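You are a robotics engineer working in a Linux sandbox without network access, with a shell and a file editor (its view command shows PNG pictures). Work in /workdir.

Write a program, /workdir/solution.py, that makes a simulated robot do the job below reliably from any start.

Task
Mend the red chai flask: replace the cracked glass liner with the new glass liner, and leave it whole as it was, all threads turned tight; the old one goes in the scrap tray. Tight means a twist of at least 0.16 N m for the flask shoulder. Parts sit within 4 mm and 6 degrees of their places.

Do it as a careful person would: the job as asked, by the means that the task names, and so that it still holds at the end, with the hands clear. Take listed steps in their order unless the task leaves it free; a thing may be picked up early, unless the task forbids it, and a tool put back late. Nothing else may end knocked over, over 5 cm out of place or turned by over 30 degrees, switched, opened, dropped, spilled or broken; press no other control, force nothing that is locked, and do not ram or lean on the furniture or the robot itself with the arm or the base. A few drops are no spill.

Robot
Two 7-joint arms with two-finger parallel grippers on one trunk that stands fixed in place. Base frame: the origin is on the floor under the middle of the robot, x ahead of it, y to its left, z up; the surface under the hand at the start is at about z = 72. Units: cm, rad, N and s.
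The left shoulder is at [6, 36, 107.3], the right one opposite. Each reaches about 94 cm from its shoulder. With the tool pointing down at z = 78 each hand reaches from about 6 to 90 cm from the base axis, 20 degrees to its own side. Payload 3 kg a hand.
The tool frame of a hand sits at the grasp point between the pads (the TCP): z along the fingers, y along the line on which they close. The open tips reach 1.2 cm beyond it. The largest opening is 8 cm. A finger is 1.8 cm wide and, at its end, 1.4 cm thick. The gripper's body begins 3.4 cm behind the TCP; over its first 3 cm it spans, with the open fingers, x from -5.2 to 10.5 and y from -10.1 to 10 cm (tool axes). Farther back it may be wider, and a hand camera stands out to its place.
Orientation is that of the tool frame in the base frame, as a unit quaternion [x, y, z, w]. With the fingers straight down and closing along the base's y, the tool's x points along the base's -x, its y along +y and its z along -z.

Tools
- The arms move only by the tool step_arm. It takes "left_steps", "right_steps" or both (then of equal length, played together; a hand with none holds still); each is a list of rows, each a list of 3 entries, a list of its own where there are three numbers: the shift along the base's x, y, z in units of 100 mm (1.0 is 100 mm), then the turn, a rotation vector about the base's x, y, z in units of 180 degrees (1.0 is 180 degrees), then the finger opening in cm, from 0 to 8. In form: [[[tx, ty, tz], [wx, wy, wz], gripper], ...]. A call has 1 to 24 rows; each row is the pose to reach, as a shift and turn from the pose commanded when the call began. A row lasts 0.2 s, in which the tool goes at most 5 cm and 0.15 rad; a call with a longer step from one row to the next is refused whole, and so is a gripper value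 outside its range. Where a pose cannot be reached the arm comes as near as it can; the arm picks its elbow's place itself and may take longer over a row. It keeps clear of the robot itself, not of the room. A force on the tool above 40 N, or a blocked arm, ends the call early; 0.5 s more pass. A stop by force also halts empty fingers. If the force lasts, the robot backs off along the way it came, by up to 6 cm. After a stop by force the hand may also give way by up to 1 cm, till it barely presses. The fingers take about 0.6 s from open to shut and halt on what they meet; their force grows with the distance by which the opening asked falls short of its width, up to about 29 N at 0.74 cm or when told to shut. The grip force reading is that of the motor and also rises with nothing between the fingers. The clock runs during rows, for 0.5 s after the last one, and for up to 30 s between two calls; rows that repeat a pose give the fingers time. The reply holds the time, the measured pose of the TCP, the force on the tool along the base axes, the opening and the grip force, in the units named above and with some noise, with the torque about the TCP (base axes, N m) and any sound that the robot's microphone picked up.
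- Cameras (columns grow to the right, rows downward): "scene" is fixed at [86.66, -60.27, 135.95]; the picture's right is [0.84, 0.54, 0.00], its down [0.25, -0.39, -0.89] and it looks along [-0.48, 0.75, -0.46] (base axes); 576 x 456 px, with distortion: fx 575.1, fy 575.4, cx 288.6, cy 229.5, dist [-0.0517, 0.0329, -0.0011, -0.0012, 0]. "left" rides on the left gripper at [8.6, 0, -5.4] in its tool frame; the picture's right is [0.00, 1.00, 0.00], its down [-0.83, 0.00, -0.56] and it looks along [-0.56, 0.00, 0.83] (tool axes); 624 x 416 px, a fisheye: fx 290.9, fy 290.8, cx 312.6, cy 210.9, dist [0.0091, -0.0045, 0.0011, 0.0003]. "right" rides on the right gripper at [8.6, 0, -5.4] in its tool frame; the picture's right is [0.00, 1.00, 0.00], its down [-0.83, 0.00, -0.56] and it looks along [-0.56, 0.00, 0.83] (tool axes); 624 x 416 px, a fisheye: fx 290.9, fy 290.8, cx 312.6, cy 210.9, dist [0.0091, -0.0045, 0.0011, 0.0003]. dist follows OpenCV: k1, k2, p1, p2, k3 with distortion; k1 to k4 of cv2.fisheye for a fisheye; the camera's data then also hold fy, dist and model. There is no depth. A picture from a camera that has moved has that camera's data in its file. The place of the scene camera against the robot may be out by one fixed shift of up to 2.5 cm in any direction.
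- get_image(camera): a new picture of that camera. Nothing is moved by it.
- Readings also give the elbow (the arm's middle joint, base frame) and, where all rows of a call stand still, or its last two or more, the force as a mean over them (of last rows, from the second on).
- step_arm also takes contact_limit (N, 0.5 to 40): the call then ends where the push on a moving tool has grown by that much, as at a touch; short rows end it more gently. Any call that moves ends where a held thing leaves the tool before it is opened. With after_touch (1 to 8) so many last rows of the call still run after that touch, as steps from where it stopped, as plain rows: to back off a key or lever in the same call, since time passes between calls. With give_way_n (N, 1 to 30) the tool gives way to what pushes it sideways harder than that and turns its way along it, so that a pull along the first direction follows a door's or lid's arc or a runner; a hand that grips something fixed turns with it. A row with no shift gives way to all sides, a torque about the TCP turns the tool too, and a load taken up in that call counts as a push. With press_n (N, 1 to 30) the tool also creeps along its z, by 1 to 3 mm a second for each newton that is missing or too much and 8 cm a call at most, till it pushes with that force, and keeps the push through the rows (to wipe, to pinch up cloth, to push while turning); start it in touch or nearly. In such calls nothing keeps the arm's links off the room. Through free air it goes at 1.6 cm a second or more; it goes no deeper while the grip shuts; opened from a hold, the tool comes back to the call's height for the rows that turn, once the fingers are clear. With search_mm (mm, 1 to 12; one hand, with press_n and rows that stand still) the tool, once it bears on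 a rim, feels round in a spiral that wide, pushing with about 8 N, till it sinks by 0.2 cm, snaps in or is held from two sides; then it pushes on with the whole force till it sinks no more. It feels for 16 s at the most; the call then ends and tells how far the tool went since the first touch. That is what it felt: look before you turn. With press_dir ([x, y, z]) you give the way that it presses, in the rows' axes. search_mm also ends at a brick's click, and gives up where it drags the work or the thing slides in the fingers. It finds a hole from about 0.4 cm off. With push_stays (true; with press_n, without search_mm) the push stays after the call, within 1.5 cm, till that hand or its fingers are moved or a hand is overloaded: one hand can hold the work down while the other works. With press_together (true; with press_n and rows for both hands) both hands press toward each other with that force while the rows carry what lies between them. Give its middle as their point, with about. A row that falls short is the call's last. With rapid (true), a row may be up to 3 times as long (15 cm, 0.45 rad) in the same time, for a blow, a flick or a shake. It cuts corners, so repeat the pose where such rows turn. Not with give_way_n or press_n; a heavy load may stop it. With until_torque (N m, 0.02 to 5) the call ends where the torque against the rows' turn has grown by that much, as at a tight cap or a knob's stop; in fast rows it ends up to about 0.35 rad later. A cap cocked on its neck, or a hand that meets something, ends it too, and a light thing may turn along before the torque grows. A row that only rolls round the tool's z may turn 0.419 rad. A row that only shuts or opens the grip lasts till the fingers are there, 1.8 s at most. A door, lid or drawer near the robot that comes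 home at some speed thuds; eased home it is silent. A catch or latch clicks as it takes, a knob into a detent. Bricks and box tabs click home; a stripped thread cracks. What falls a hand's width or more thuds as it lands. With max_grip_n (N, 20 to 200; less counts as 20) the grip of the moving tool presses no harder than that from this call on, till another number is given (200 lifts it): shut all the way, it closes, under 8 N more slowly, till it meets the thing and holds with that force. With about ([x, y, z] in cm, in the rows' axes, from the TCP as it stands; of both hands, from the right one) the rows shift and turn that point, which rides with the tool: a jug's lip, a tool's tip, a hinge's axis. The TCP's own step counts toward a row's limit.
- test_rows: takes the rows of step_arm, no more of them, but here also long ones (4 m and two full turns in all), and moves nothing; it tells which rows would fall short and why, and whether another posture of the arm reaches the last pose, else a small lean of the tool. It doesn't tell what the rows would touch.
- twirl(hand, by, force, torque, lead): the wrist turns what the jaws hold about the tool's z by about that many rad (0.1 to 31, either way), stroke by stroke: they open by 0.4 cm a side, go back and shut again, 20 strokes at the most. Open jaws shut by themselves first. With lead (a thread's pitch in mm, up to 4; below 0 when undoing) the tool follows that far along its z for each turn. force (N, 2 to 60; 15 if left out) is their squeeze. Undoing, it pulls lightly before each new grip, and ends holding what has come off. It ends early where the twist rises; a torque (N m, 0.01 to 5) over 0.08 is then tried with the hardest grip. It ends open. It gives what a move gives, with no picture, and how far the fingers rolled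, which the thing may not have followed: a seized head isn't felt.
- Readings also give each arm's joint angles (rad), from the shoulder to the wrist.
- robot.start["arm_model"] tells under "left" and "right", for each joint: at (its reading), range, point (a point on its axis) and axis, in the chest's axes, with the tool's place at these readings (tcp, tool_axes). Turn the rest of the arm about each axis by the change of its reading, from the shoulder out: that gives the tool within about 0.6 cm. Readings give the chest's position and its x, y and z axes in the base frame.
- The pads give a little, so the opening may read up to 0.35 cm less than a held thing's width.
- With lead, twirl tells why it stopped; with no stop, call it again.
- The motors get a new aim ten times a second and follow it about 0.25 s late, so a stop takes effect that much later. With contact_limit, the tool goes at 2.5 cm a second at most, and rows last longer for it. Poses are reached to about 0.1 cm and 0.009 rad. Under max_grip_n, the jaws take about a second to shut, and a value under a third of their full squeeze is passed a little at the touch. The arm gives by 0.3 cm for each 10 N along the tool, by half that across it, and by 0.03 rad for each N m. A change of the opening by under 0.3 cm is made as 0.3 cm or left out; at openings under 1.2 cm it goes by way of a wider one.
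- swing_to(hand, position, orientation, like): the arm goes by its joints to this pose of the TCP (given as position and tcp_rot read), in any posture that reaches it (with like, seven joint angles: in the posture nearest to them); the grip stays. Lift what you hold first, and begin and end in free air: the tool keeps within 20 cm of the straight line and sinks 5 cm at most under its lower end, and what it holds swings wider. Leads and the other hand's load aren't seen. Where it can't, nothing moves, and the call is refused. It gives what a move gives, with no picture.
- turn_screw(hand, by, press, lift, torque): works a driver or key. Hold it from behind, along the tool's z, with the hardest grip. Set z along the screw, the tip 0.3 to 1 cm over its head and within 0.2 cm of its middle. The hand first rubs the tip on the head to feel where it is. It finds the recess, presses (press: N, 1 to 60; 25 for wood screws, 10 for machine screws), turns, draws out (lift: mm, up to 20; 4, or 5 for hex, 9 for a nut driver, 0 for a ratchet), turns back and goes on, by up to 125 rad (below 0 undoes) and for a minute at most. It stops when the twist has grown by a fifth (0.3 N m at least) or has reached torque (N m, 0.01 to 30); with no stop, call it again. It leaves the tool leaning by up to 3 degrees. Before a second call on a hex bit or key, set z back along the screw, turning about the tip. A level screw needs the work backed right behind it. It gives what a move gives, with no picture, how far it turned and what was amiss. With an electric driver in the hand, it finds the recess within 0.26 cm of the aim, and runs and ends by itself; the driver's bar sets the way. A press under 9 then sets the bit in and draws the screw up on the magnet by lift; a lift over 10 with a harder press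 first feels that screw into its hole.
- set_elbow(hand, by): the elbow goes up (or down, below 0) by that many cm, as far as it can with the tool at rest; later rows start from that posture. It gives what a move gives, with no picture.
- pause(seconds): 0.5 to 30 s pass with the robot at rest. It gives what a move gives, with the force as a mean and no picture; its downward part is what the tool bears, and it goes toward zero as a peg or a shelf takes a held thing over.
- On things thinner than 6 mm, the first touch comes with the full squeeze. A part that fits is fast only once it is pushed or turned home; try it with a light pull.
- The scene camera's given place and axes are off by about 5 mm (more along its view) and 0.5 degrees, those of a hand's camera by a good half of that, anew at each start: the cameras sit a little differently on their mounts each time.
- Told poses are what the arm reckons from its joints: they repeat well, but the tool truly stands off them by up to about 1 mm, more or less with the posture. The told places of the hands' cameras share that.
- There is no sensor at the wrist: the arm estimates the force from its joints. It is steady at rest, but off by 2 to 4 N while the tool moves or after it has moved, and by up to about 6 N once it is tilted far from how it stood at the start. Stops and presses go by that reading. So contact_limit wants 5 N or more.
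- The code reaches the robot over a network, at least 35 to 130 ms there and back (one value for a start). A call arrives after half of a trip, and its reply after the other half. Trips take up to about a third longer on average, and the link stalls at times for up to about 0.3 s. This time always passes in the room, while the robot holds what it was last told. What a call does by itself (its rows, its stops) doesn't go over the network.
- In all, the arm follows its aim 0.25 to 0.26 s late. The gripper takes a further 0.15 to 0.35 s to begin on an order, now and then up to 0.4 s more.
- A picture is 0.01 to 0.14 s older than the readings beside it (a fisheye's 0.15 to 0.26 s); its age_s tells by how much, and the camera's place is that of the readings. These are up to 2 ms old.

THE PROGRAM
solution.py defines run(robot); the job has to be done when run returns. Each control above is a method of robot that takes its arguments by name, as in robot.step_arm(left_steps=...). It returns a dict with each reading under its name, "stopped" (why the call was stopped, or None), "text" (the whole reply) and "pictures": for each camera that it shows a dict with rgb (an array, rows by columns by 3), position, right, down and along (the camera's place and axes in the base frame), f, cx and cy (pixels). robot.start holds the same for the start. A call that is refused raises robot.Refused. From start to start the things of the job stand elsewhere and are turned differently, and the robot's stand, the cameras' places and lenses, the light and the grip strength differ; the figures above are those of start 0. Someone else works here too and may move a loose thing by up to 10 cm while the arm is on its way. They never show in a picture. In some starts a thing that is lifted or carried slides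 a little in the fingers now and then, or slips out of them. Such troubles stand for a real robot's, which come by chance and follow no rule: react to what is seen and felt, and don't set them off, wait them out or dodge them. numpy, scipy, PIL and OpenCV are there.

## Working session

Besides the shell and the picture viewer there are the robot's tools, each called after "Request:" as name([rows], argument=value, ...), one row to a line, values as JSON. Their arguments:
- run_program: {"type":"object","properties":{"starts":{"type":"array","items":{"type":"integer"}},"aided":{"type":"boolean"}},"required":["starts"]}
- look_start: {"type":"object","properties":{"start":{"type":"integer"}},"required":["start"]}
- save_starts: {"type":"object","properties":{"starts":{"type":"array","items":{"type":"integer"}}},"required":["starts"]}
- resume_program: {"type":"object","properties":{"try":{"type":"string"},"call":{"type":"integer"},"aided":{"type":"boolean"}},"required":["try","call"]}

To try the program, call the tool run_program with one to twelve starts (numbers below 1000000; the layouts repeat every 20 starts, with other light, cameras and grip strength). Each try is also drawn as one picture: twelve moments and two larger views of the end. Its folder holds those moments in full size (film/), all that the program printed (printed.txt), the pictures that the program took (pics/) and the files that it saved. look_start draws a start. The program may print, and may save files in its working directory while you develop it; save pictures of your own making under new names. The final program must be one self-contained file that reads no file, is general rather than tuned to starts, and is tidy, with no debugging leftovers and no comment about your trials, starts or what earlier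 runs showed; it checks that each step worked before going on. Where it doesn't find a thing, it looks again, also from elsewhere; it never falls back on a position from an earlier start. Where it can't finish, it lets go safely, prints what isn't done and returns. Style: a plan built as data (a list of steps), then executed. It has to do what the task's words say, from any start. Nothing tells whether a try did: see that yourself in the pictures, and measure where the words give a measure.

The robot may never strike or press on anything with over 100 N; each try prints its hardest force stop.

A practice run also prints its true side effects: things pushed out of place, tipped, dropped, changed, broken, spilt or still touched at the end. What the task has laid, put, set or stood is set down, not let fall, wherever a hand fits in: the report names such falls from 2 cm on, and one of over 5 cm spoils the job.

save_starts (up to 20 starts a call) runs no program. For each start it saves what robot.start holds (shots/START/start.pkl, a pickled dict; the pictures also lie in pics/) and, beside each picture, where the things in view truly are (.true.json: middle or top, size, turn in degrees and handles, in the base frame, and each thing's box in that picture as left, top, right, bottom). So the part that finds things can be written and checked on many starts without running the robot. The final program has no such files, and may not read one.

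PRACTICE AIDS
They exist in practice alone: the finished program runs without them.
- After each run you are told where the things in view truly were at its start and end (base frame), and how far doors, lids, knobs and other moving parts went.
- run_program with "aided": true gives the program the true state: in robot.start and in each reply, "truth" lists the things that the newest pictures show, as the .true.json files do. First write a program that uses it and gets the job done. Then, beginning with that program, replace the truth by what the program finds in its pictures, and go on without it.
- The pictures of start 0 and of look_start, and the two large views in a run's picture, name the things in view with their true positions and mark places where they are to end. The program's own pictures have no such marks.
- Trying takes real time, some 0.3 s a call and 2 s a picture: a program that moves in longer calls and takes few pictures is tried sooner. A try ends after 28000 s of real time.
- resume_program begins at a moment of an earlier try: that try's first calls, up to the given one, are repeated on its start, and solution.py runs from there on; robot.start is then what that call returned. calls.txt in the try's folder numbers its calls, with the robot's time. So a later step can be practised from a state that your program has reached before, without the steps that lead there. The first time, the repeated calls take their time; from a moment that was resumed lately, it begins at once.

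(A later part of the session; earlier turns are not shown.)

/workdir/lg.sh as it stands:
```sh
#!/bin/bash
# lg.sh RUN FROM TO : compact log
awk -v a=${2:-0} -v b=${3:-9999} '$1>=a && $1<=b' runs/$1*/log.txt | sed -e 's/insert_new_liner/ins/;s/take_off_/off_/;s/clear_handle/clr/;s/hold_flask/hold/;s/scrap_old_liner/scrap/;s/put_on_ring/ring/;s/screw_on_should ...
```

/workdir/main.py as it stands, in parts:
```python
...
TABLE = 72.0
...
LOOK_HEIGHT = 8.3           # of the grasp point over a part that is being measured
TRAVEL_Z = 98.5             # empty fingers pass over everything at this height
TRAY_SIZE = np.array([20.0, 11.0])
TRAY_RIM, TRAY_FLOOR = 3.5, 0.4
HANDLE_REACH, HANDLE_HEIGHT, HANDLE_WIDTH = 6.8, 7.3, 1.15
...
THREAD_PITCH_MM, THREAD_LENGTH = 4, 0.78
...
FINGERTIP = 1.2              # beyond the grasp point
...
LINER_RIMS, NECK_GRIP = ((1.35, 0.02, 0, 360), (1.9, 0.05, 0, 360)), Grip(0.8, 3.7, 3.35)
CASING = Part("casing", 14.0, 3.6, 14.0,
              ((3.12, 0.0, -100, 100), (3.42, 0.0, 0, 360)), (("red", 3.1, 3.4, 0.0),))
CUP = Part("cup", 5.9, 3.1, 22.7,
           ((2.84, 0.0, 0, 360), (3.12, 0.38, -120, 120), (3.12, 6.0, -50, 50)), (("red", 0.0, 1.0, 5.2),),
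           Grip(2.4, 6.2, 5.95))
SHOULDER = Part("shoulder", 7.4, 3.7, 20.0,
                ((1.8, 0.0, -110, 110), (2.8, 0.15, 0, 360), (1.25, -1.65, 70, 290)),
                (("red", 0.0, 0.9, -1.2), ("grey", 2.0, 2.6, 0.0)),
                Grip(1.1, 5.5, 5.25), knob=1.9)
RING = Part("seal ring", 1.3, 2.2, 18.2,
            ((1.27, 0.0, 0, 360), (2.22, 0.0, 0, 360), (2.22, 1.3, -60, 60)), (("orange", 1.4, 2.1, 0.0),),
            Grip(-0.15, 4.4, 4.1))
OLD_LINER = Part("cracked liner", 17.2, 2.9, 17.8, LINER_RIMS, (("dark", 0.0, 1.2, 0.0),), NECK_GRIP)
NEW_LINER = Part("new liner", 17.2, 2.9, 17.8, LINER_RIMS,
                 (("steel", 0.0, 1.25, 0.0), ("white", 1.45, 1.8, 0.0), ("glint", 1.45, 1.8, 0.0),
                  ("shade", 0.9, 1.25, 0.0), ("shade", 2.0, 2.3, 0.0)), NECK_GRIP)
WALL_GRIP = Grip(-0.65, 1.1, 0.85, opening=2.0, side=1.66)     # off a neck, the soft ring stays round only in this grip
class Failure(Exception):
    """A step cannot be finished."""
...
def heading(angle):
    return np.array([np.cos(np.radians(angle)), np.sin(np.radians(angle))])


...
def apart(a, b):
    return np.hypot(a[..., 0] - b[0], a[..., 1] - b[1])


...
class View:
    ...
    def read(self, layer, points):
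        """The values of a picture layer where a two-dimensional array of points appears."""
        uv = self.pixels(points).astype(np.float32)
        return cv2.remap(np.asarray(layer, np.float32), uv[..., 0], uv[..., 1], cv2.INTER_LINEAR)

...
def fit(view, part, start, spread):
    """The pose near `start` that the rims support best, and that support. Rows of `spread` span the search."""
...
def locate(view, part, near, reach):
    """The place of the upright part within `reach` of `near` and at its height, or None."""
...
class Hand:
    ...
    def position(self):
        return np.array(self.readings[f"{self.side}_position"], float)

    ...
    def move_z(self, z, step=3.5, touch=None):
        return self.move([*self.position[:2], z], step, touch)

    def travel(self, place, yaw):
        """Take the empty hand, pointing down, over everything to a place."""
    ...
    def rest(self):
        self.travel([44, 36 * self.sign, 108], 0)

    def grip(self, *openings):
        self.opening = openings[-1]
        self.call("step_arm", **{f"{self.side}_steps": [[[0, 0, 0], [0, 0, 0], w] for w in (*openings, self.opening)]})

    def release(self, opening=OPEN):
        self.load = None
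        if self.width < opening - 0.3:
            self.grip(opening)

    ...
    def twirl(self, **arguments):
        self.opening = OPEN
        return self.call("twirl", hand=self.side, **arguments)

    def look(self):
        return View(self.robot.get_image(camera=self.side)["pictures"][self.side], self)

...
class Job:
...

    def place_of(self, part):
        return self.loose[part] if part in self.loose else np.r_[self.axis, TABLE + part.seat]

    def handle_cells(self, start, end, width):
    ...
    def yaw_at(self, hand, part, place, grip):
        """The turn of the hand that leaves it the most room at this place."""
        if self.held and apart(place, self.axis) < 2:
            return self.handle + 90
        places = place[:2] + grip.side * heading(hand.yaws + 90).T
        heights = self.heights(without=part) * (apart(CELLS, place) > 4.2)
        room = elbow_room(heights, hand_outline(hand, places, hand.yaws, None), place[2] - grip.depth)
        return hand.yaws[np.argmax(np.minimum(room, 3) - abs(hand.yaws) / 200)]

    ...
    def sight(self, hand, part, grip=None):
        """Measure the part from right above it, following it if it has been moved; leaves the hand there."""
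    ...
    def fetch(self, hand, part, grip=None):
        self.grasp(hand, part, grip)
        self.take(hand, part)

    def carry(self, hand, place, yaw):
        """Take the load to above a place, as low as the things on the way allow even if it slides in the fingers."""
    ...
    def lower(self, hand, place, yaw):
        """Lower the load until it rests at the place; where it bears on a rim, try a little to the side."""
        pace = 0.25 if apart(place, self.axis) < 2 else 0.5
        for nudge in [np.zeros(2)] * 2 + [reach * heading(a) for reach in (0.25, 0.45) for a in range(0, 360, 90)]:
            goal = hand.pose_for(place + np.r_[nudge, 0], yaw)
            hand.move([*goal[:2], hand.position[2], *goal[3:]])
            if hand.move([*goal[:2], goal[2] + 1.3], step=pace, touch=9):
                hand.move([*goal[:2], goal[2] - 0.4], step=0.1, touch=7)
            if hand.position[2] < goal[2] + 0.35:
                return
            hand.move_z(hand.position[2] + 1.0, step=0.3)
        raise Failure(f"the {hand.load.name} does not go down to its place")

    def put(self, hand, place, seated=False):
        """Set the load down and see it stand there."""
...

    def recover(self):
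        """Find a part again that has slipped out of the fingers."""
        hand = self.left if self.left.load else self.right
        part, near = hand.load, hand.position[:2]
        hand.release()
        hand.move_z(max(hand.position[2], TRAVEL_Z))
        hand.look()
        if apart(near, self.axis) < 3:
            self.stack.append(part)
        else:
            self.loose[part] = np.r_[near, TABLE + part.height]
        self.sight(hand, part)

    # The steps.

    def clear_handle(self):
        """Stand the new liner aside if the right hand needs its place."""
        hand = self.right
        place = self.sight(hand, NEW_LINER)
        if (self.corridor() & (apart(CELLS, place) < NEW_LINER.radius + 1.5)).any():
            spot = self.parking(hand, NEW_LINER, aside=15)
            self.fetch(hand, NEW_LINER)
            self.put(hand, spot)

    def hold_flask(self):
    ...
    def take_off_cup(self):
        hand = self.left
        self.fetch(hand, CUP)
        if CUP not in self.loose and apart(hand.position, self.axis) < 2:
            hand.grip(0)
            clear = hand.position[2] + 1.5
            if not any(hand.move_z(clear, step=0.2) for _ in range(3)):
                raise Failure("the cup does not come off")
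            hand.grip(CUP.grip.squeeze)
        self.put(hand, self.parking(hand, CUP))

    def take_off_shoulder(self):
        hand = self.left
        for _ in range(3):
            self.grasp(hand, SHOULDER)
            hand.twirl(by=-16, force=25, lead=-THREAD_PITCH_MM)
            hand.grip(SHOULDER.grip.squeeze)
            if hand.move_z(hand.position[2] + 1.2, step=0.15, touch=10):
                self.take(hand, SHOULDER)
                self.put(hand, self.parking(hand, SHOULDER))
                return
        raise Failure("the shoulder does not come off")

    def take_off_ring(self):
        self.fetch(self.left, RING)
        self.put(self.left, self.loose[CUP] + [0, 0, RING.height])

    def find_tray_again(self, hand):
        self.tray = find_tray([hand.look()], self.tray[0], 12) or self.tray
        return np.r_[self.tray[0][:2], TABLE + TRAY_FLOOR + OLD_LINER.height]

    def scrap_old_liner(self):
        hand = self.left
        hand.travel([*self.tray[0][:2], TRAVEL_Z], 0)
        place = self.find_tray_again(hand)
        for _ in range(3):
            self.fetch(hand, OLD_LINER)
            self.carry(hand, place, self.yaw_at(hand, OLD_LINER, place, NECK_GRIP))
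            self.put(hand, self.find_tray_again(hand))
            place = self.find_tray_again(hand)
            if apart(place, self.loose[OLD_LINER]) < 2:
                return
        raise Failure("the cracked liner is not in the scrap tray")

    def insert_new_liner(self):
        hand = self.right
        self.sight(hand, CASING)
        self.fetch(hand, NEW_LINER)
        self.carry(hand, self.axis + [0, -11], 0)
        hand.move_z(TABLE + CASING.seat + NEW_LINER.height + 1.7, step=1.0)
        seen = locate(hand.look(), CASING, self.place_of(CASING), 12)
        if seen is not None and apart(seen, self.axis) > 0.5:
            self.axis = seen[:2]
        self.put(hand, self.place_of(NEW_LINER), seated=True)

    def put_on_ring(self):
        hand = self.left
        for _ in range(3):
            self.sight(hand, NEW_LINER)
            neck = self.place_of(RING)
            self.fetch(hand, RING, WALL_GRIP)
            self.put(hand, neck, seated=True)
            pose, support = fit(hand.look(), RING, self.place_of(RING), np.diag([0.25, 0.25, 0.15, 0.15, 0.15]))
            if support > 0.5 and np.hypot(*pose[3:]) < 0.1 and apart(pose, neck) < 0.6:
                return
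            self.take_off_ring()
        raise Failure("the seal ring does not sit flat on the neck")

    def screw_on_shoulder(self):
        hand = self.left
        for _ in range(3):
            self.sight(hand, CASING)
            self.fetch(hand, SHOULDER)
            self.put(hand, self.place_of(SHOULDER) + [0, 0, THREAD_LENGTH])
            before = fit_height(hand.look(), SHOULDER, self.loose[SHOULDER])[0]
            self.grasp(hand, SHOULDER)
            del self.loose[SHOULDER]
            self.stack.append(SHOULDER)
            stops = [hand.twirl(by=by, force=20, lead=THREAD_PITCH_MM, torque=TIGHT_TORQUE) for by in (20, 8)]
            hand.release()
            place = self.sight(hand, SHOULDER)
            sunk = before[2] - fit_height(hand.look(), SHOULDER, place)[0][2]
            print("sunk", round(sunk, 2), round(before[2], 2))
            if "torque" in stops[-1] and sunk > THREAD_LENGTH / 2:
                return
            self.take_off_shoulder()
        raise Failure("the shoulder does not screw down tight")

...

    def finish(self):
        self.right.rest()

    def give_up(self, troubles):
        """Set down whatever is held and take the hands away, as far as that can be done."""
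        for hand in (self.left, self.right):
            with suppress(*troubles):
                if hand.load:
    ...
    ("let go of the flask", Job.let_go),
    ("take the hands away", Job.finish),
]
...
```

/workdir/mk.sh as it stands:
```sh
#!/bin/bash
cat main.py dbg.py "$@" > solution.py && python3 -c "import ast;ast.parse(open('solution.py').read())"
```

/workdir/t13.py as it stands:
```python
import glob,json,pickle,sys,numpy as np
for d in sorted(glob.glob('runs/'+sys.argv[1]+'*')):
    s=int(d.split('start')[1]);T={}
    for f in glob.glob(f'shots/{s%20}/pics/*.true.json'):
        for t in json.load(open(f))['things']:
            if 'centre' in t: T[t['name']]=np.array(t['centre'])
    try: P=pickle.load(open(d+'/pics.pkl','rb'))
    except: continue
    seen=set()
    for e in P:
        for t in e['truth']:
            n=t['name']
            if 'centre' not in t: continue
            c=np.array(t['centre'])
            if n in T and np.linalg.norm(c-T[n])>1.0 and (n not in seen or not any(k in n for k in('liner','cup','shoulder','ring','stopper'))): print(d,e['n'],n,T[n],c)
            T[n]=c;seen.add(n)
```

```bash
cd /workdir && ls runs | tail -14; for r in runs/030_*; do echo "== $r"; grep -nE "left the tool|INHAND|heard" $r/log.txt | cut -c1-230 | head -12; cat $r/printed.txt | cut -c1-150 | head -5; done
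```

```text
028_start34
029_start34
030_start47
030_start48
030_start49
030_start50
030_start51
030_start52
030_start53
030_start54
030_start55
030_start56
030_start57
030_start58
== runs/030_start47
64: 67  138.0 take_off_cup l  [59.47 2.99 93.85] w 6.18 35.4 F [1 -1 -1]   ['heard: pop']
Stopped, as the seal ring is not in sight. Not done: put the seal ring back; screw the shoulder on tight; push the cup on; let go of the flask; take t
== runs/030_start48
63: 66  132.2 take_off_cup l  [54.67 7.90 93.82] w 6.17 38.3 F [-0 -1 -1]   ['heard: pop']
118:116  288.2    INHAND seal ring est [0.13 -0.00 -0.06] pitch 92.4 true [-0.01 0.03 -0.02] tilt 1
Stopped, as the seal ring is not in sight. Not done: put the seal ring back; screw the shoulder on tight; push the cup on; let go of the flask; take t
== runs/030_start49
67: 70  135.0 take_off_cup l  [59.56 3.04 93.81] w 6.18 41.5 F [1 0 -1]   ['heard: pop']
74: 77  153.0 take_off_cup/put/lower l  [74.48 17.07 80.94] w 5.91 0.0 F [1 -0 0] {'contact_limit': 9} STOP stopped in row 19 (left hand): the held thing left the tool; the commanded pose is now the 
143:142  314.9    INHAND seal ring est [-0.09 -0.00 -0.07] pitch 92.0 true [-0.07 0.07 0.10] tilt 0
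165:165  352.6 scrap_old_liner/carry l  [59.53 2.94 94.63] w 3.31 0.0 F [0 -0 1]  STOP stopped in row 7 (left hand): the held thing left the tool; the commanded pose is now the  
the cup slipped out of the fingers
the cracked liner slipped out of the fingers
Stopped, as the seal ring is not in sight. Not done: put the seal ring back; screw the shoulder on tight; push the cup on; let go of the flask; take t
== runs/030_start50
64: 67  128.9 take_off_cup l  [44.49 2.89 93.81] w 6.18 40.3 F [0 -1 0]   ['heard: pop']
71: 74  149.5 take_off_cup/put/lower l  [73.04 15.46 79.09] w 5.89 0.1 F [0 -0 2] {'contact_limit': 9} STOP stopped in row 24 (left hand): the held thing left the tool; the commanded pose is now the 
the cup slipped out of the fingers
Stopped, as the seal ring is not in sight. Not done: put the seal ring back; screw the shoulder on tight; push the cup on; let go of the flask; take t
== runs/030_start51
64: 67  130.6 take_off_cup l  [49.53 2.99 93.76] w 6.19 37.0 F [1 2 0]   ['heard: pop']
Stopped, as the seal ring is not in sight. Not done: put the seal ring back; screw the shoulder on tight; push the cup on; let go of the flask; take t
== runs/030_start52
65: 68  137.0 take_off_cup/put/carry l  [54.74 8.08 102.87] w 6.2 23.6 F [1 -1 -1]   ['heard: pop']
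Stopped, as the seal ring is not in sight. Not done: put the seal ring back; screw the shoulder on tight; push the cup on; let go of the flask; take t
== runs/030_start53
63: 66  132.5 take_off_cup l  [49.66 2.91 93.77] w 6.17 39.0 F [-1 1 -1]   ['heard: pop']
Stopped, as the seal ring is not in sight. Not done: put the seal ring back; screw the shoulder on tight; push the cup on; let go of the flask; take t
== runs/030_start54
67: 70  142.9 take_off_cup/put/carry l  [54.67 3.00 102.85] w 6.19 21.2 F [1 1 -2]   ['heard: pop']
94: 95  247.0 take_off_shoulder/put/carry l  [54.56 3.02 97.18] w 5.2 0.0 F [2 3 -2]  STOP stopped in row 5 (left hand): the held thing left the tool; the commanded pose is now the  
the shoulder slipped out of the fingers
Stopped, as the shoulder cannot be gripped. Not done: unscrew the shoulder; take the seal ring off; put the cracked liner in the scrap tray; let go of
== runs/030_start55
49: 51  106.9 take_off_cup/put/carry l  [54.68 13.14 102.97] w 6.21 20.2 F [1 -2 -1]   ['heard: pop']
Stopped, as the seal ring is not in sight. Not done: put the seal ring back; screw the shoulder on tight; push the cup on; let go of the flask; take t
== runs/030_start56
64: 67  135.9 take_off_cup l  [44.49 3.05 93.85] w 6.18 34.4 F [1 0 -1]   ['heard: pop']
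Stopped, as the seal ring is not in sight. Not done: put the seal ring back; screw the shoulder on tight; push the cup on; let go of the flask; take t
== runs/030_start57
63: 66  133.8 take_off_cup l  [44.50 13.11 93.80] w 6.17 28.8 F [-2 -2 -3]   ['heard: pop']
218:215  476.1    INHAND seal ring est [0.05 0.00 -0.09] pitch 92.2 true [-0.06 0.11 0.04] tilt 0
Stopped, as the seal ring is not in sight. Not done: put the seal ring back; screw the shoulder on tight; push the cup on; let go of the flask; take t
== runs/030_start58
63: 66  131.5 take_off_cup l  [54.51 3.03 93.77] w 6.19 37.2 F [-2 -0 -2]   ['heard: pop']
Stopped, as the seal ring is not in sight. Not done: put the seal ring back; screw the shoulder on tight; push the cup on; let go of the flask; take t
```

```bash
cd /workdir && grep -n "=====" runs/030_start47/log.txt; tail -40 runs/030_start47/log.txt | cut -c1-200
```

```text
1:  0    0.0 ===== find the flask, the new liner and the scrap tray
22: 24   49.9 ===== clear the way to the handle
44: 46   95.3 ===== hold the flask by its handle
56: 57  122.7 ===== take the cup off
79: 80  168.2 ===== unscrew the shoulder
107:104  274.9 ===== take the seal ring off
129:126  310.9 ===== put the cracked liner in the scrap tray
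155:154  356.2 ===== let go of the handle
162:160  371.3 ===== put the new liner in
200:197  438.9 ===== hold the flask again
211:207  463.2 ===== put the seal ring back
210  467.0 put_on_ring/fetch/grasp/sight l  [48.79 20.09 98.57] w 8.0 0.0 F [0 0 -0]   
211  468.6 put_on_ring/fetch/grasp/sight l  [48.82 20.13 87.41] w 8.0 0.1 F [1 -2 0]   
212  468.6    locate seal ring [48.87 20.07 79.20] err [-0.13 -0.13 -0.00] sup 0.86
213  470.3 put_on_ring/fetch/grasp l  [48.90 20.04 82.21] w 8.0 0.0 F [1 -0 -0]   
215  472.1 put_on_ring/fetch/grasp l  [47.67 21.24 81.75] w 1.99 0.0 F [2 -3 -2]   
216  473.3 put_on_ring/fetch/grasp l  [47.68 21.19 80.86] w 1.99 0.0 F [1 -1 -3] {'contact_limit': 9}  
217  476.3 put_on_ring/fetch/grasp l  [47.67 21.26 79.81] w 1.99 0.0 F [2 0 -3] {'contact_limit': 6}  
218  478.4 put_on_ring/fetch/grasp l  [47.66 21.29 79.84] w 1.11 11.7 F [1 -1 -1]   
220  479.9 put_on_ring/put/carry l  [47.64 21.28 80.91] w 1.11 11.3 F [-0 -0 -2]   
221  480.9 put_on_ring/put/carry l  [47.64 21.27 80.90] w 1.11 12.3 F [0 -1 -2]   
222  480.9       T seal ring [49.0, 20.2, 78.6] -> [48.8, 20.1, 79.6] yaw -47.0 tilt 0
223  482.2 put_on_ring/put/lower l  [47.67 21.26 80.89] w 1.11 11.4 F [0 -2 -2]   
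224  483.2 put_on_ring/put/lower l  [47.68 21.29 81.13] w 1.11 11.5 F [0 0 -2] {'contact_limit': 9}  
225  487.2 put_on_ring/put/lower l  [47.63 21.20 79.79] w 1.1 11.0 F [0 -0 -0] {'contact_limit': 7} STOP stopped in row 17 (left hand): the force on the tool changed by as much as was asked; the  
226  488.4 put_on_ring/put l  [47.63 21.21 79.79] w 2.0 0.1 F [1 -0 -0]   
227  490.0 put_on_ring/put l  [47.60 21.29 81.69] w 2.0 0.1 F [0 -3 -1]   
228  491.2 put_on_ring/put l  [47.63 21.24 81.70] w 0.8 0.0 F [0 -3 -0]   
229  493.0 put_on_ring/put l  [47.63 21.24 81.70] w 8.0 0.0 F [0 -3 -1]   
230  494.8 put_on_ring/put/sight l  [47.57 21.24 98.51] w 8.0 0.0 F [1 -2 -2]   
231  497.0 put_on_ring/put/sight l  [59.38 2.97 98.48] w 8.0 0.0 F [2 1 -2]   
232  497.0       T seal ring [48.8, 20.1, 79.6] -> [48.9, 19.9, 78.6] yaw -52.0 tilt 0
232  497.0    locate seal ring None err None sup 0.00
233  499.6 put_on_ring/put/sight l  [57.83 5.59 99.51] w 8.0 0.0 F [1 -1 -1]   
234  499.6    locate seal ring None err None sup 0.00
235  502.2 put_on_ring/put/sight l  [57.92 0.38 100.45] w 8.0 0.0 F [-0 0 -0]   
236  502.2    locate seal ring None err None sup 0.00
237  506.1 put_on_ring/put/sight l  [62.26 3.03 101.52] w 8.0 0.1 F [2 0 -2]   
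238  506.1    locate seal ring None err None sup 0.00
239  508.7 put_on_ring/put/sight l  [57.84 5.62 102.49] w 8.0 0.0 F [-0 -2 -0]   
240  508.7    locate seal ring None err None sup 0.00
241  511.3 put_on_ring/put/sight l  [57.95 0.33 103.56] w 8.0 0.1 F [0 1 -0]   
242  511.3    locate seal ring None err None sup 0.00
243  515.3 give_up l  [43.96 36.01 107.97] w 8.0 0.1 F [1 -1 -1]   
244  516.9 give_up/let_go r  [59.39 -3.82 79.32] w 4.03 0.0 F [-0 2 1]   
245  518.5 give_up/let_go r  [59.40 -8.84 79.27] w 4.03 0.0 F [-1 1 2]   
246  524.0 give_up/let_go r  [59.43 -8.83 102.80] w 4.03 0.1 F [-1 1 -0]   
247  525.4 give_up/let_go r  [59.37 -8.79 103.00] w 4.03 0.2 F [-2 -0 -0]   
248  526.8 give_up r  [59.38 -8.77 102.99] w 8.0 0.2 F [-1 1 -1]   
249  529.6 give_up r  [43.98 -36.03 108.03] w 8.0 0.1 F [-2 1 -1]   
249  529.6 real time 601 cpu 24
```

```bash
cd /workdir && ls runs/030_start49 runs/030_start49/film | head -40; ./lg.sh 030_start49 66 84 200; echo; ./lg.sh 030_start49 158 175 200; echo; ./lg.sh 030_start50 64 80 200; echo; ./lg.sh 030_start54 88 104 200
```

```text
runs/030_start49:
calls.txt
film
film.png
log.txt
pics
pics.pkl
printed.txt
solution.py
states.pkl

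runs/030_start49/film:
00_0s.png
01_26s.png
02_51s.png
03_81s.png
04_112s.png
05_133s.png
06_172s.png
07_205s.png
08_315s.png
09_392s.png
10_462s.png
11_569s.png
 66 128.7 off_cup/fetch/grasp l [59.56 3.00 92.32] w 8.0 0.1 F [0 1 1] L6 
 67 130.6 off_cup/fetch/grasp l [59.56 3.00 92.32] w 6.19 17.4 F [0 1 1] 
 69 132.6 off_cup l [59.56 3.00 92.32] w 6.18 41.5 F [0 1 1] 
 70 135.0 off_cup l [59.56 3.04 93.81] w 6.18 41.5 F [1 0 -1] ['heard: pop']
 71 135.9 off_cup l [59.56 3.04 93.79] w 6.19 21.5 F [1 0 -1] 
 72 138.4 off_cup/put/carry l [59.53 3.07 101.49] w 6.2 22.0 F [-0 -0 -1] 
 73 142.0 off_cup/put/carry l [74.53 16.99 101.50] w 6.2 22.0 F [-0 -1 -1] 
 74 142.0 T red flask cup [59.5, 3.0, 91.8] -> [74.6, 17.0, 100.9] yaw -179.0 tilt 0
 75 143.6 off_cup/put/lower l [74.53 16.98 101.48] w 6.2 22.1 F [0 -0 -1] 
 76 149.0 off_cup/put/lower l [74.50 16.93 89.91] w 6.2 22.2 F [-0 -0 0] L9 
 77 153.0 off_cup/put/lower l [74.48 17.07 80.94] w 5.91 0.0 F [1 -0 0] L9 STOP r19 the held thing left the tool; the commanded pose is now the 
 78 154.2 recover l [74.49 17.08 80.96] w 8.0 0.2 F [1 0 0] 
 79 156.2 recover l [74.49 17.04 98.58] w 8.0 0.1 F [1 -1 1] 
 80 156.2 T red flask cup [74.6, 17.0, 100.9] -> [72.8, 16.7, 74.9] yaw -180.0 tilt 0
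 81 157.8 recover/sight l [74.46 17.07 86.13] w 8.0 0.0 F [0 0 1] 
 82 157.8 locate cup [72.79 16.52 77.90] err [-0.01 -0.18 -0.00] sup 0.88
 83 159.1 recover/sight l [72.77 16.58 86.17] w 8.0 0.0 F [1 0 1] 
 84 159.1 locate cup [72.72 16.63 77.90] err [-0.08 -0.07 -0.00] sup 0.77
 84 159.1 ===== take the cup off

158 342.6 scrap/fetch/grasp l [59.42 2.92 92.81] w 7.97 0.0 F [0 0 -0] 
160 344.0 scrap/fetch/grasp l [59.44 3.03 92.22] w 7.97 0.1 F [0 -0 0] 
161 345.8 scrap/fetch/grasp l [59.45 3.00 89.99] w 7.97 0.0 F [1 -0 1] L9 
162 348.5 scrap/fetch/grasp l [59.48 2.96 89.08] w 7.97 0.2 F [1 -0 0] L6 
163 350.5 scrap/fetch/grasp l [59.47 2.97 89.07] w 3.7 25.5 F [1 -0 0] 
165 352.6 scrap/carry l [59.53 2.94 94.63] w 3.31 0.0 F [0 -0 1] STOP r7 the held thing left the tool; the commanded pose is now the 
166 354.1 recover l [59.54 2.94 94.67] w 7.97 0.0 F [0 0 0] 
167 355.2 recover l [59.52 3.00 98.43] w 7.97 0.0 F [0 1 1] 
169 356.3 recover/sight l [59.46 2.88 98.09] w 7.97 0.0 F [-0 1 1] 
170 356.3 locate cracked liner [59.43 3.00 89.80] err [-0.17 0.00 -0.00] sup 0.66
170 356.3 ===== put the cracked liner in the scrap tray
171 357.5 scrap l [59.50 2.92 98.58] w 7.97 0.1 F [-0 0 0] 
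172 359.4 scrap l [53.43 20.44 98.42] w 7.97 0.1 F [0 -1 0] 
174 362.2 scrap/fetch/grasp/sight l [59.47 2.94 98.56] w 7.97 0.0 F [-0 -0 -0] 
175 363.1 scrap/fetch/grasp/sight l [59.40 3.01 98.05] w 7.97 0.0 F [0 -0 1] 

 64 124.8 off_cup/fetch/grasp l [44.47 2.90 92.33] w 6.18 20.0 F [1 -0 1] 
 66 126.6 off_cup l [44.47 2.91 92.32] w 6.18 40.6 F [1 -0 1] 
 67 128.9 off_cup l [44.49 2.89 93.81] w 6.18 40.3 F [0 -1 0] ['heard: pop']
 68 130.4 off_cup l [44.48 2.89 93.80] w 6.18 20.7 F [-0 -0 0] 
 69 133.1 off_cup/put/carry l [44.42 2.90 101.55] w 6.21 21.2 F [1 0 -1] 
 70 137.2 off_cup/put/carry l [73.05 15.49 101.45] w 6.21 21.2 F [-1 -1 1] 
 71 137.2 T red flask cup [44.5, 3.0, 91.8] -> [73.0, 15.5, 100.9] yaw -180.0 tilt 0
 72 138.8 off_cup/put/lower l [73.04 15.50 101.44] w 6.21 21.5 F [-1 -2 1] 
 73 144.2 off_cup/put/lower l [72.96 15.47 89.89] w 6.21 22.1 F [1 -1 0] L9 
 74 149.5 off_cup/put/lower l [73.04 15.46 79.09] w 5.89 0.1 F [0 -0 2] L9 STOP r24 the held thing left the tool; the commanded pose is now the 
 75 150.8 recover l [73.04 15.46 79.08] w 8.0 0.1 F [0 -0 2] 
 76 152.8 recover l [73.00 15.44 98.50] w 8.0 0.0 F [0 -0 -1] 
 77 152.8 T red flask cup [73.0, 15.5, 100.9] -> [73.0, 15.5, 74.9] yaw -179.0 tilt 0
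 78 154.5 recover/sight l [73.03 15.51 86.18] w 8.0 0.0 F [0 -1 2] 
 79 154.5 locate cup [72.91 15.39 77.90] err [-0.09 -0.11 0.00] sup 0.76
 79 154.5 ===== take the cup off
 80 154.5 locate cup [72.96 15.35 77.90] err [-0.04 -0.15 0.00] sup 0.76

 88 177.0 off_shoulder/grasp l [54.66 3.03 91.86] w 7.99 0.2 F [2 2 0] L9 
 89 179.7 off_shoulder/grasp l [54.73 3.08 90.95] w 7.99 0.1 F [1 2 1] L6 
 90 181.9 off_shoulder/grasp l [54.73 3.09 90.95] w 5.47 19.8 F [1 2 1] 
 91 241.0 off_shoulder l twirl [54.52 3.05 92.26] w 5.47 20.1 F [0 0 -3] {'by': -16, 'force': 25, 'lead': -4} STOP it has come off its thread and is still held ['fingers rolled: -13.439', 'strokes: 5'
 92 242.5 off_shoulder l [54.52 3.06 92.23] w 5.47 19.9 F [0 0 -3] 
 93 245.1 off_shoulder l [54.56 3.02 93.44] w 5.47 20.0 F [1 1 -2] L10 
 94 245.1 T flask stopper [54.6, 3.0, 92.3] -> [54.5, 3.0, 94.7] yaw -37.0 tilt 0
 94 245.1 T flask shoulder [54.5, 3.0, 88.3] -> [54.6, 3.0, 90.8] yaw -37.0 tilt 0
 95 247.0 off_shoulder/put/carry l [54.56 3.02 97.18] w 5.2 0.0 F [2 3 -2] STOP r5 the held thing left the tool; the commanded pose is now the 
 96 248.6 recover l [54.56 3.03 97.16] w 7.99 0.0 F [2 3 -2] 
 97 249.6 recover l [54.56 3.06 98.50] w 7.99 0.1 F [1 1 -1] 
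 98 249.6 T flask stopper [54.5, 3.0, 94.7] -> [54.6, 3.0, 93.1] yaw -27.0 tilt 0
 98 249.6 T flask shoulder [54.6, 3.0, 90.8] -> [54.6, 3.0, 89.1] yaw -37.0 tilt 0
 99 252.1 recover/sight l [54.71 3.00 100.32] w 7.99 0.1 F [1 1 -2] 
100 252.1 locate shoulder [55.31 2.97 92.00] err [0.71 -0.03 -0.80] sup 0.53
100 252.1 ===== unscrew the shoulder
101 253.3 off_shoulder/grasp/sight l [55.33 3.00 100.26] w 7.99 0.0 F [0 2 0] 
102 253.3 locate shoulder [55.31 2.97 92.00] err [0.71 -0.03 -0.80] sup 0.52
103 254.8 off_shoulder/grasp l [55.36 2.97 96.95] w 7.99 0.1 F [1 2 1] 
```

View /workdir/runs/030_start49/film.png

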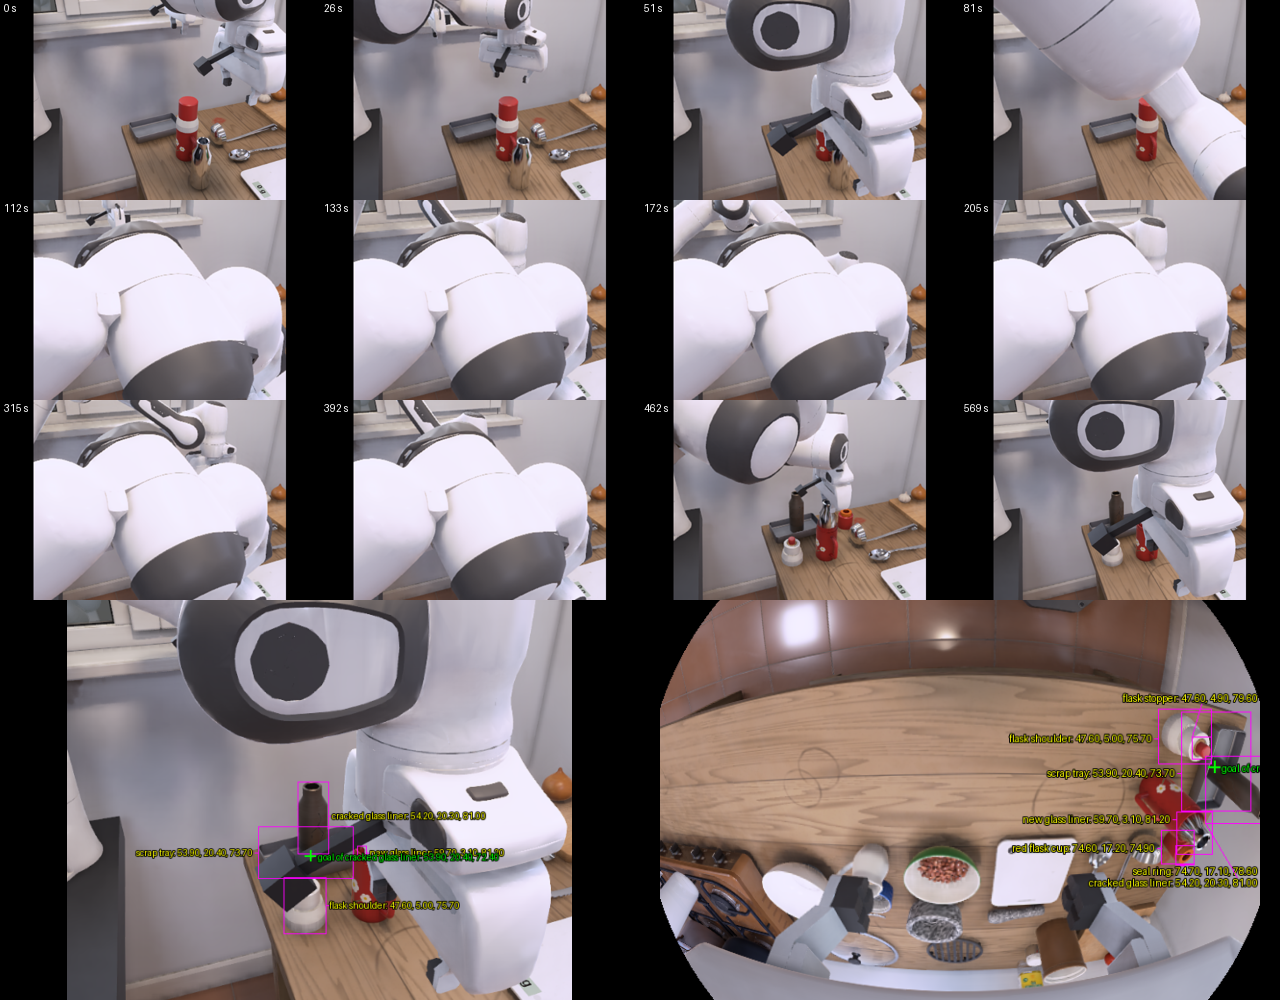

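```bash
cd /workdir && cat rd.py tools.py; ls; ls runs | tr '\n' ' '
```

```text
import pickle,glob,types,numpy as np,cv2
from main import *
NAMES = {"casing": "flask casing", "cup": "red flask cup", "shoulder": "flask shoulder", "seal ring": "seal ring","cracked liner": "cracked glass liner", "new liner": "new glass liner"}
PARTS = {p.name: p for p in (CASING, CUP, SHOULDER, RING, OLD_LINER, NEW_LINER)}
def load(pat):
    out=[]
    for d in sorted(glob.glob('runs/'+pat+'*')):
        try: P=pickle.load(open(d+'/pics.pkl','rb'))
        except FileNotFoundError: continue
        F=sorted(glob.glob(d+'/pics/*.png'),key=lambda f:int(f.split('/')[-1].split('_')[0]))[-len(P):]
        for e,f in zip(P,F):
            assert f.endswith(e['hand']+'.png'),(f,e['n'])
            e['file']=f;e['run']=d[5:];out.append(e)
    return out
def view(e):
    return View({**e['pic'],'rgb':cv2.imread(e['file'])[:,:,::-1]},types.SimpleNamespace(camera_shift=e['shift']))
def truth(e,name):
    for t in e['truth']:
        if t['name']==NAMES.get(name,name): return t
def top(e,name):
    t=truth(e,name)
    if t is None: return None
    c=np.array(t['centre'],float);c[2]=t['foot_top_z'][1]
    if name=='casing': c[:2]-=2*heading(t['yaw'])
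    if name=='shoulder' or name=='seal ring' or 1: return c
def draw(e,part,pose,im=None,col=(0,255,0)):
    v=view(e);im=cv2.imread(e['file']) if im is None else im
    pose=np.pad(pose,(0,5-len(pose)));ax=np.r_[pose[3:],1];ax/=np.linalg.norm(ax)
    t=v.eye-pose[:3];t-=ax*(t@ax);t/=np.linalg.norm(t)
    for r,d,a,b in part.rims:
        for an in np.radians(np.arange(a,b,10)):
            u=v.pixels(pose[:3]-d*ax+r*(np.cos(an)*t+np.sin(an)*np.cross(ax,t)));cv2.circle(im,(int(round(u[0])),int(round(u[1]))),0,col,1)
    return im
import cv2,numpy as np,sys
def sheet(paths,out,cols=3,scale=1.0,labels=None):
    ims=[cv2.imread(p) if isinstance(p,str) else p for p in paths]
    ims=[cv2.resize(i,None,fx=scale,fy=scale,interpolation=cv2.INTER_CUBIC if scale>1 else cv2.INTER_AREA) for i in ims]
    h=max(i.shape[0] for i in ims);w=max(i.shape[1] for i in ims)
    rows=(len(ims)+cols-1)//cols
    S=np.zeros((rows*h,cols*w,3),np.uint8)
    for k,i in enumerate(ims):
        i=i.copy()
        l=labels[k] if labels else (paths[k][-28:] if isinstance(paths[k],str) else str(k))
        cv2.putText(i,l,(4,14),0,0.45,(0,0,0),3);cv2.putText(i,l,(4,14),0,0.45,(0,255,255),1)
        S[k//cols*h:k//cols*h+i.shape[0],k%cols*w:k%cols*w+i.shape[1]]=i
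    cv2.imwrite(out,S)
cam.py
data.py
dbg.py
e1.py
e10.py
e11.py
e12.py
e2.py
e3.py
e4.py
e5.py
e6.py
e7.py
e8.py
e9.py
kin.py
kit.py
lg.sh
main.py
mk.sh
pics
rd.py
runs
shots
solution.py
start0
t1.py
t10.py
t11.py
t12.py
t13.py
t14.py
t15.py
t2.py
t3.py
t4.py
t5.py
t6.py
t7.py
t8.py
t9.py
tmp
tools.py
v1.py
002_start1 003_start0 004_start0 005_start15 006_start15 007_start15 008_start4 009_start15 010_start15 011_start15 013_start20 014_start21 014_start22 014_start23 014_start24 014_start25 014_start26 014_start27 014_start28 014_start29 014_start30 014_start31 014_start32 015_start33 016_start33 017_start33 018_start33 019_start34 020_start34 021_start34 022_start35 022_start36 022_start37 022_start38 022_start39 022_start40 022_start41 022_start42 022_start43 022_start44 022_start45 022_start46 023_start34 024_start34 025_start35 026_start35 027_start34 028_start34 029_start34 030_start47 030_start48 030_start49 030_start50 030_start51 030_start52 030_start53 030_start54 030_start55 030_start56 030_start57 030_start58 
```

```bash
cd /workdir && python3 t13.py 030 | tail -20; cp main.py tmp/main_030.py && python3 - <<'EOF'
import re
s=open('main.py').read()
def rep(a,b,n=1):
    global s
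    assert s.count(a)==n,(a,s.count(a))
    s=s.replace(a,b)

# seat_of
rep('''    def place_of(self, part):
        return self.loose[part] if part in self.loose else np.r_[self.axis, TABLE + part.seat]
''','''    def seat_of(self, part):
        return np.r_[self.axis, TABLE + part.seat]

    def place_of(self, part):
        return self.loose[part] if part in self.loose else self.seat_of(part)

    def on_axis(self, place):
        return apart(place, self.axis) < 2
''')
rep("if self.held and apart(place, self.axis) < 2:","if self.held and self.on_axis(place):")
rep("pace = 0.25 if apart(place, self.axis) < 2 else 0.5","pace = 0.25 if self.on_axis(place) else 0.5")

a=s.index("    def recover(self):"); b=s.index("    # The steps.")
s=s[:a]+'''    def recover(self):
        """Find a part that has slipped out of the fingers; only at its true height do two views agree on its place."""
        hand = self.left if self.left.load else self.right
        part, near = hand.load, hand.position[:2]
        hand.release()
        hand.move_z(max(hand.position[2], SEARCH_Z))
        heights = part.seat + THREAD_LENGTH * (part is SHOULDER), part.height, part.height + CUP.height
        for spot in [near] + [near + 12 * heading(angle) for angle in range(0, 360, 90)]:
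            with suppress(Failure):
                views = []
                for yaw in (0, -90 * hand.sign):
                    hand.travel([*spot, SEARCH_Z], yaw)
                    views.append(hand.look())
                for height in heights:
                    first, second = (locate(view, part, np.r_[spot, TABLE + height], 15) for view in views)
                    if first is not None and second is not None and apart(first, second) < 0.6:
                        if self.on_axis(first) and part is not SHOULDER:
                            self.stack.append(part)
                        else:
                            self.loose[part] = first
                        return
        raise Failure(f"the {part.name} has fallen and does not stand upright anywhere near")

'''+s[b:]
rep('''TRAVEL_Z = 98.5             # empty fingers pass over everything at this height
''','''TRAVEL_Z = 98.5             # empty fingers pass over everything at this height
SEARCH_Z = 102.0
''')
rep('''        if CUP not in self.loose and apart(hand.position, self.axis) < 2:
''','''        if self.on_axis(hand.position):
''')
rep('''            hand.twirl(by=-16, force=25, lead=-THREAD_PITCH_MM)
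            hand.grip(SHOULDER.grip.squeeze)
''','''            if self.on_axis(hand.position):
                hand.twirl(by=-16, force=25, lead=-THREAD_PITCH_MM)
                hand.grip(SHOULDER.grip.squeeze)
''')
rep('''        self.fetch(self.left, RING)
        self.put(self.left, self.loose[CUP] + [0, 0, RING.height])
''','''        """The ring waits on top of the cup, where the hand can get at it again."""
        hand = self.left
        self.sight(hand, CUP)
        self.fetch(hand, RING, WALL_GRIP if RING in self.loose else RING.grip)
        self.put(hand, self.place_of(CUP) + [0, 0, RING.height])
''')
a=s.index("    def scrap_old_liner(self):"); b=s.index("    def screw_on_shoulder(self):")
s=s[:a]+'''    def scrap_old_liner(self):
        hand = self.left
        for _ in range(4):
            hand.travel([*self.tray[0][:2], TRAVEL_Z], 0)
            place = self.find_tray_again(hand)
            if apart(self.sight(hand, OLD_LINER), place) < 2:
                return
            self.fetch(hand, OLD_LINER)
            self.carry(hand, place, self.yaw_at(hand, OLD_LINER, place, NECK_GRIP))
            self.put(hand, self.find_tray_again(hand))
        raise Failure("the cracked liner is not in the scrap tray")

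    def insert_new_liner(self):
        hand = self.right
        if NEW_LINER in self.stack:
            return
        self.sight(hand, CASING)
        self.fetch(hand, NEW_LINER)
        self.carry(hand, self.axis + [0, -11], 0)
        hand.move_z(TABLE + CASING.seat + NEW_LINER.height + 1.7, step=1.0)
        seen = locate(hand.look(), CASING, self.seat_of(CASING), 12)
        if seen is not None and apart(seen, self.axis) > 0.5:
            self.axis = seen[:2]
        self.put(hand, self.seat_of(NEW_LINER), seated=True)

    def put_on_ring(self):
        hand = self.left
        for _ in range(4):
            self.sight(hand, CASING if RING in self.stack else NEW_LINER)
            neck = self.seat_of(RING)
            if RING not in self.stack:
                self.fetch(hand, RING, WALL_GRIP)
                self.put(hand, neck, seated=True)
            pose, support = fit(hand.look(), RING, self.seat_of(RING), np.diag([0.25, 0.25, 0.15, 0.15, 0.15]))
            if support > 0.5 and np.hypot(*pose[3:]) < 0.1 and apart(pose, neck) < 0.6:
                return
            self.take_off_ring()
        raise Failure("the seal ring does not sit flat on the neck")

'''+s[b:]
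rep('''            self.sight(hand, CASING)
            self.fetch(hand, SHOULDER)
            self.put(hand, self.place_of(SHOULDER) + [0, 0, THREAD_LENGTH])
''','''            if not self.on_axis(self.place_of(SHOULDER)):
                self.sight(hand, CASING)
                self.fetch(hand, SHOULDER)
                self.put(hand, self.seat_of(SHOULDER) + [0, 0, THREAD_LENGTH])
            self.sight(hand, SHOULDER)
''')
rep('''        self.fetch(hand, CUP)
        self.put(hand, self.place_of(CUP), seated=True)
        top = self.place_of(CUP) + [0, 0, FINGERTIP]
''','''        if CUP not in self.stack:
            self.fetch(hand, CUP)
            self.put(hand, self.seat_of(CUP), seated=True)
        top = self.sight(hand, CUP) + [0, 0, FINGERTIP]
''')
rep('''    def finish(self):
        self.right.rest()
''','''    def finish(self):
        """See that all still stands as it was left, and take the hands away."""
        self.right.rest()
        self.scrap_old_liner()
        self.sight(self.left, CUP)
        self.left.rest()
''')
rep('("take the hands away", Job.finish)','("check the work and take the hands away", Job.finish)')
open('main.py','w').write(s)
EOF
./mk.sh; grep -n "sunk" main.py
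```

```text
880:            sunk = before[2] - fit_height(hand.look(), SHOULDER, place)[0][2]
881:            print("sunk", round(sunk, 2), round(before[2], 2))
882:            if "torque" in stops[-1] and sunk > THREAD_LENGTH / 2:
```

```bash
cd /workdir && grep -h "lower.*contact_limit': 7" runs/030_*/log.txt runs/022_*/log.txt | awk '{s=($0 ~ /STOP/)?"touch":"none"; print $3, s}' | sort | uniq -c; cat t13.py
```

```text
     22 clear_handle/put/lower touch
     22 insert_new_liner/put/lower touch
      9 put_on_ring/lower touch
      3 put_on_ring/put/lower none
      8 put_on_ring/put/lower touch
     22 scrap_old_liner/put/lower touch
      5 screw_on_shoulder/lower touch
      4 take_off_cup/put/lower none
     19 take_off_cup/put/lower touch
      1 take_off_ring/put/lower none
     21 take_off_ring/put/lower touch
      2 take_off_shoulder/put/lower none
     20 take_off_shoulder/put/lower touch
import glob,json,pickle,sys,numpy as np
for d in sorted(glob.glob('runs/'+sys.argv[1]+'*')):
    s=int(d.split('start')[1]);T={}
    for f in glob.glob(f'shots/{s%20}/pics/*.true.json'):
        for t in json.load(open(f))['things']:
            if 'centre' in t: T[t['name']]=np.array(t['centre'])
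    try: P=pickle.load(open(d+'/pics.pkl','rb'))
    except: continue
    seen=set()
    for e in P:
        for t in e['truth']:
            n=t['name']
            if 'centre' not in t: continue
            c=np.array(t['centre'])
            if n in T and np.linalg.norm(c-T[n])>1.0 and (n not in seen or not any(k in n for k in('liner','cup','shoulder','ring','stopper'))): print(d,e['n'],n,T[n],c)
            T[n]=c;seen.add(n)
```

Request:
run_program(starts=[54], aided=true)

```text
start 54: the program ran to its end; ended at 200 s after 102 calls; force stops 0; side effects: none; picture: runs/031_start54/film.png
truly, at the start (base frame, cm): new glass liner middle [59.2, -19.6, 80.6], turned -51.0 degrees; flask shoulder middle [54.5, 3.0, 88.3], turned -90.0 degrees; red flask cup middle [54.5, 3.0, 91.8], turned -90.0 degrees; scrap top [56.5, 19.2, 72.4], turned -80.0 degrees; scrap tray middle [56.5, 19.2, 73.7], turned -80.0 degrees; flask casing middle [54.5, 1.0, 79.0], turned -90.0 degrees; ladle middle [81.0, 5.0, 76.4], turned 180.0 degrees; kitchen scale tare button middle [68.9, -26.0, 73.9], slid to -0.0 (shut 0.0, open 0.2)
truly, at the end (base frame, cm): new glass liner middle [55.0, -44.5, 80.6], turned -49.0 degrees; flask stopper middle [54.5, 3.0, 92.3], turned -89.0 degrees; flask shoulder middle [54.6, 3.0, 88.3], turned -88.0 degrees; red flask cup middle [89.4, 23.7, 75.0], turned -26.0 degrees; scrap top [56.5, 19.2, 72.4], turned -80.0 degrees; scrap tray middle [56.5, 19.2, 73.7], turned -80.0 degrees; kitchen scale tare button middle [68.9, -26.0, 73.9], slid to -0.0 (shut 0.0, open 0.2); groundnut bowl middle [72.5, -40.0, 75.4], turned 180.0 degrees
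truly, parts that move: kitchen scale tare button slides from 0 (shut) to 2 (open) mm: -0 at the start, -0 to -0 on the way, -0 at the end
the new liner slipped out of the fingers
the cup slipped out of the fingers
Stopped, as the left hand cannot get to [89.5 23.6 86.2]. Not done: take the cup off; unscrew the shoulder; take the seal ring off; put the cracked liner in the scrap tray; let go of the handle; put the new liner in; hold the flask again; put the seal ring back; screw the shoulder on tight; push the cup on; let go of the flask; check the work and take the hands away.
```

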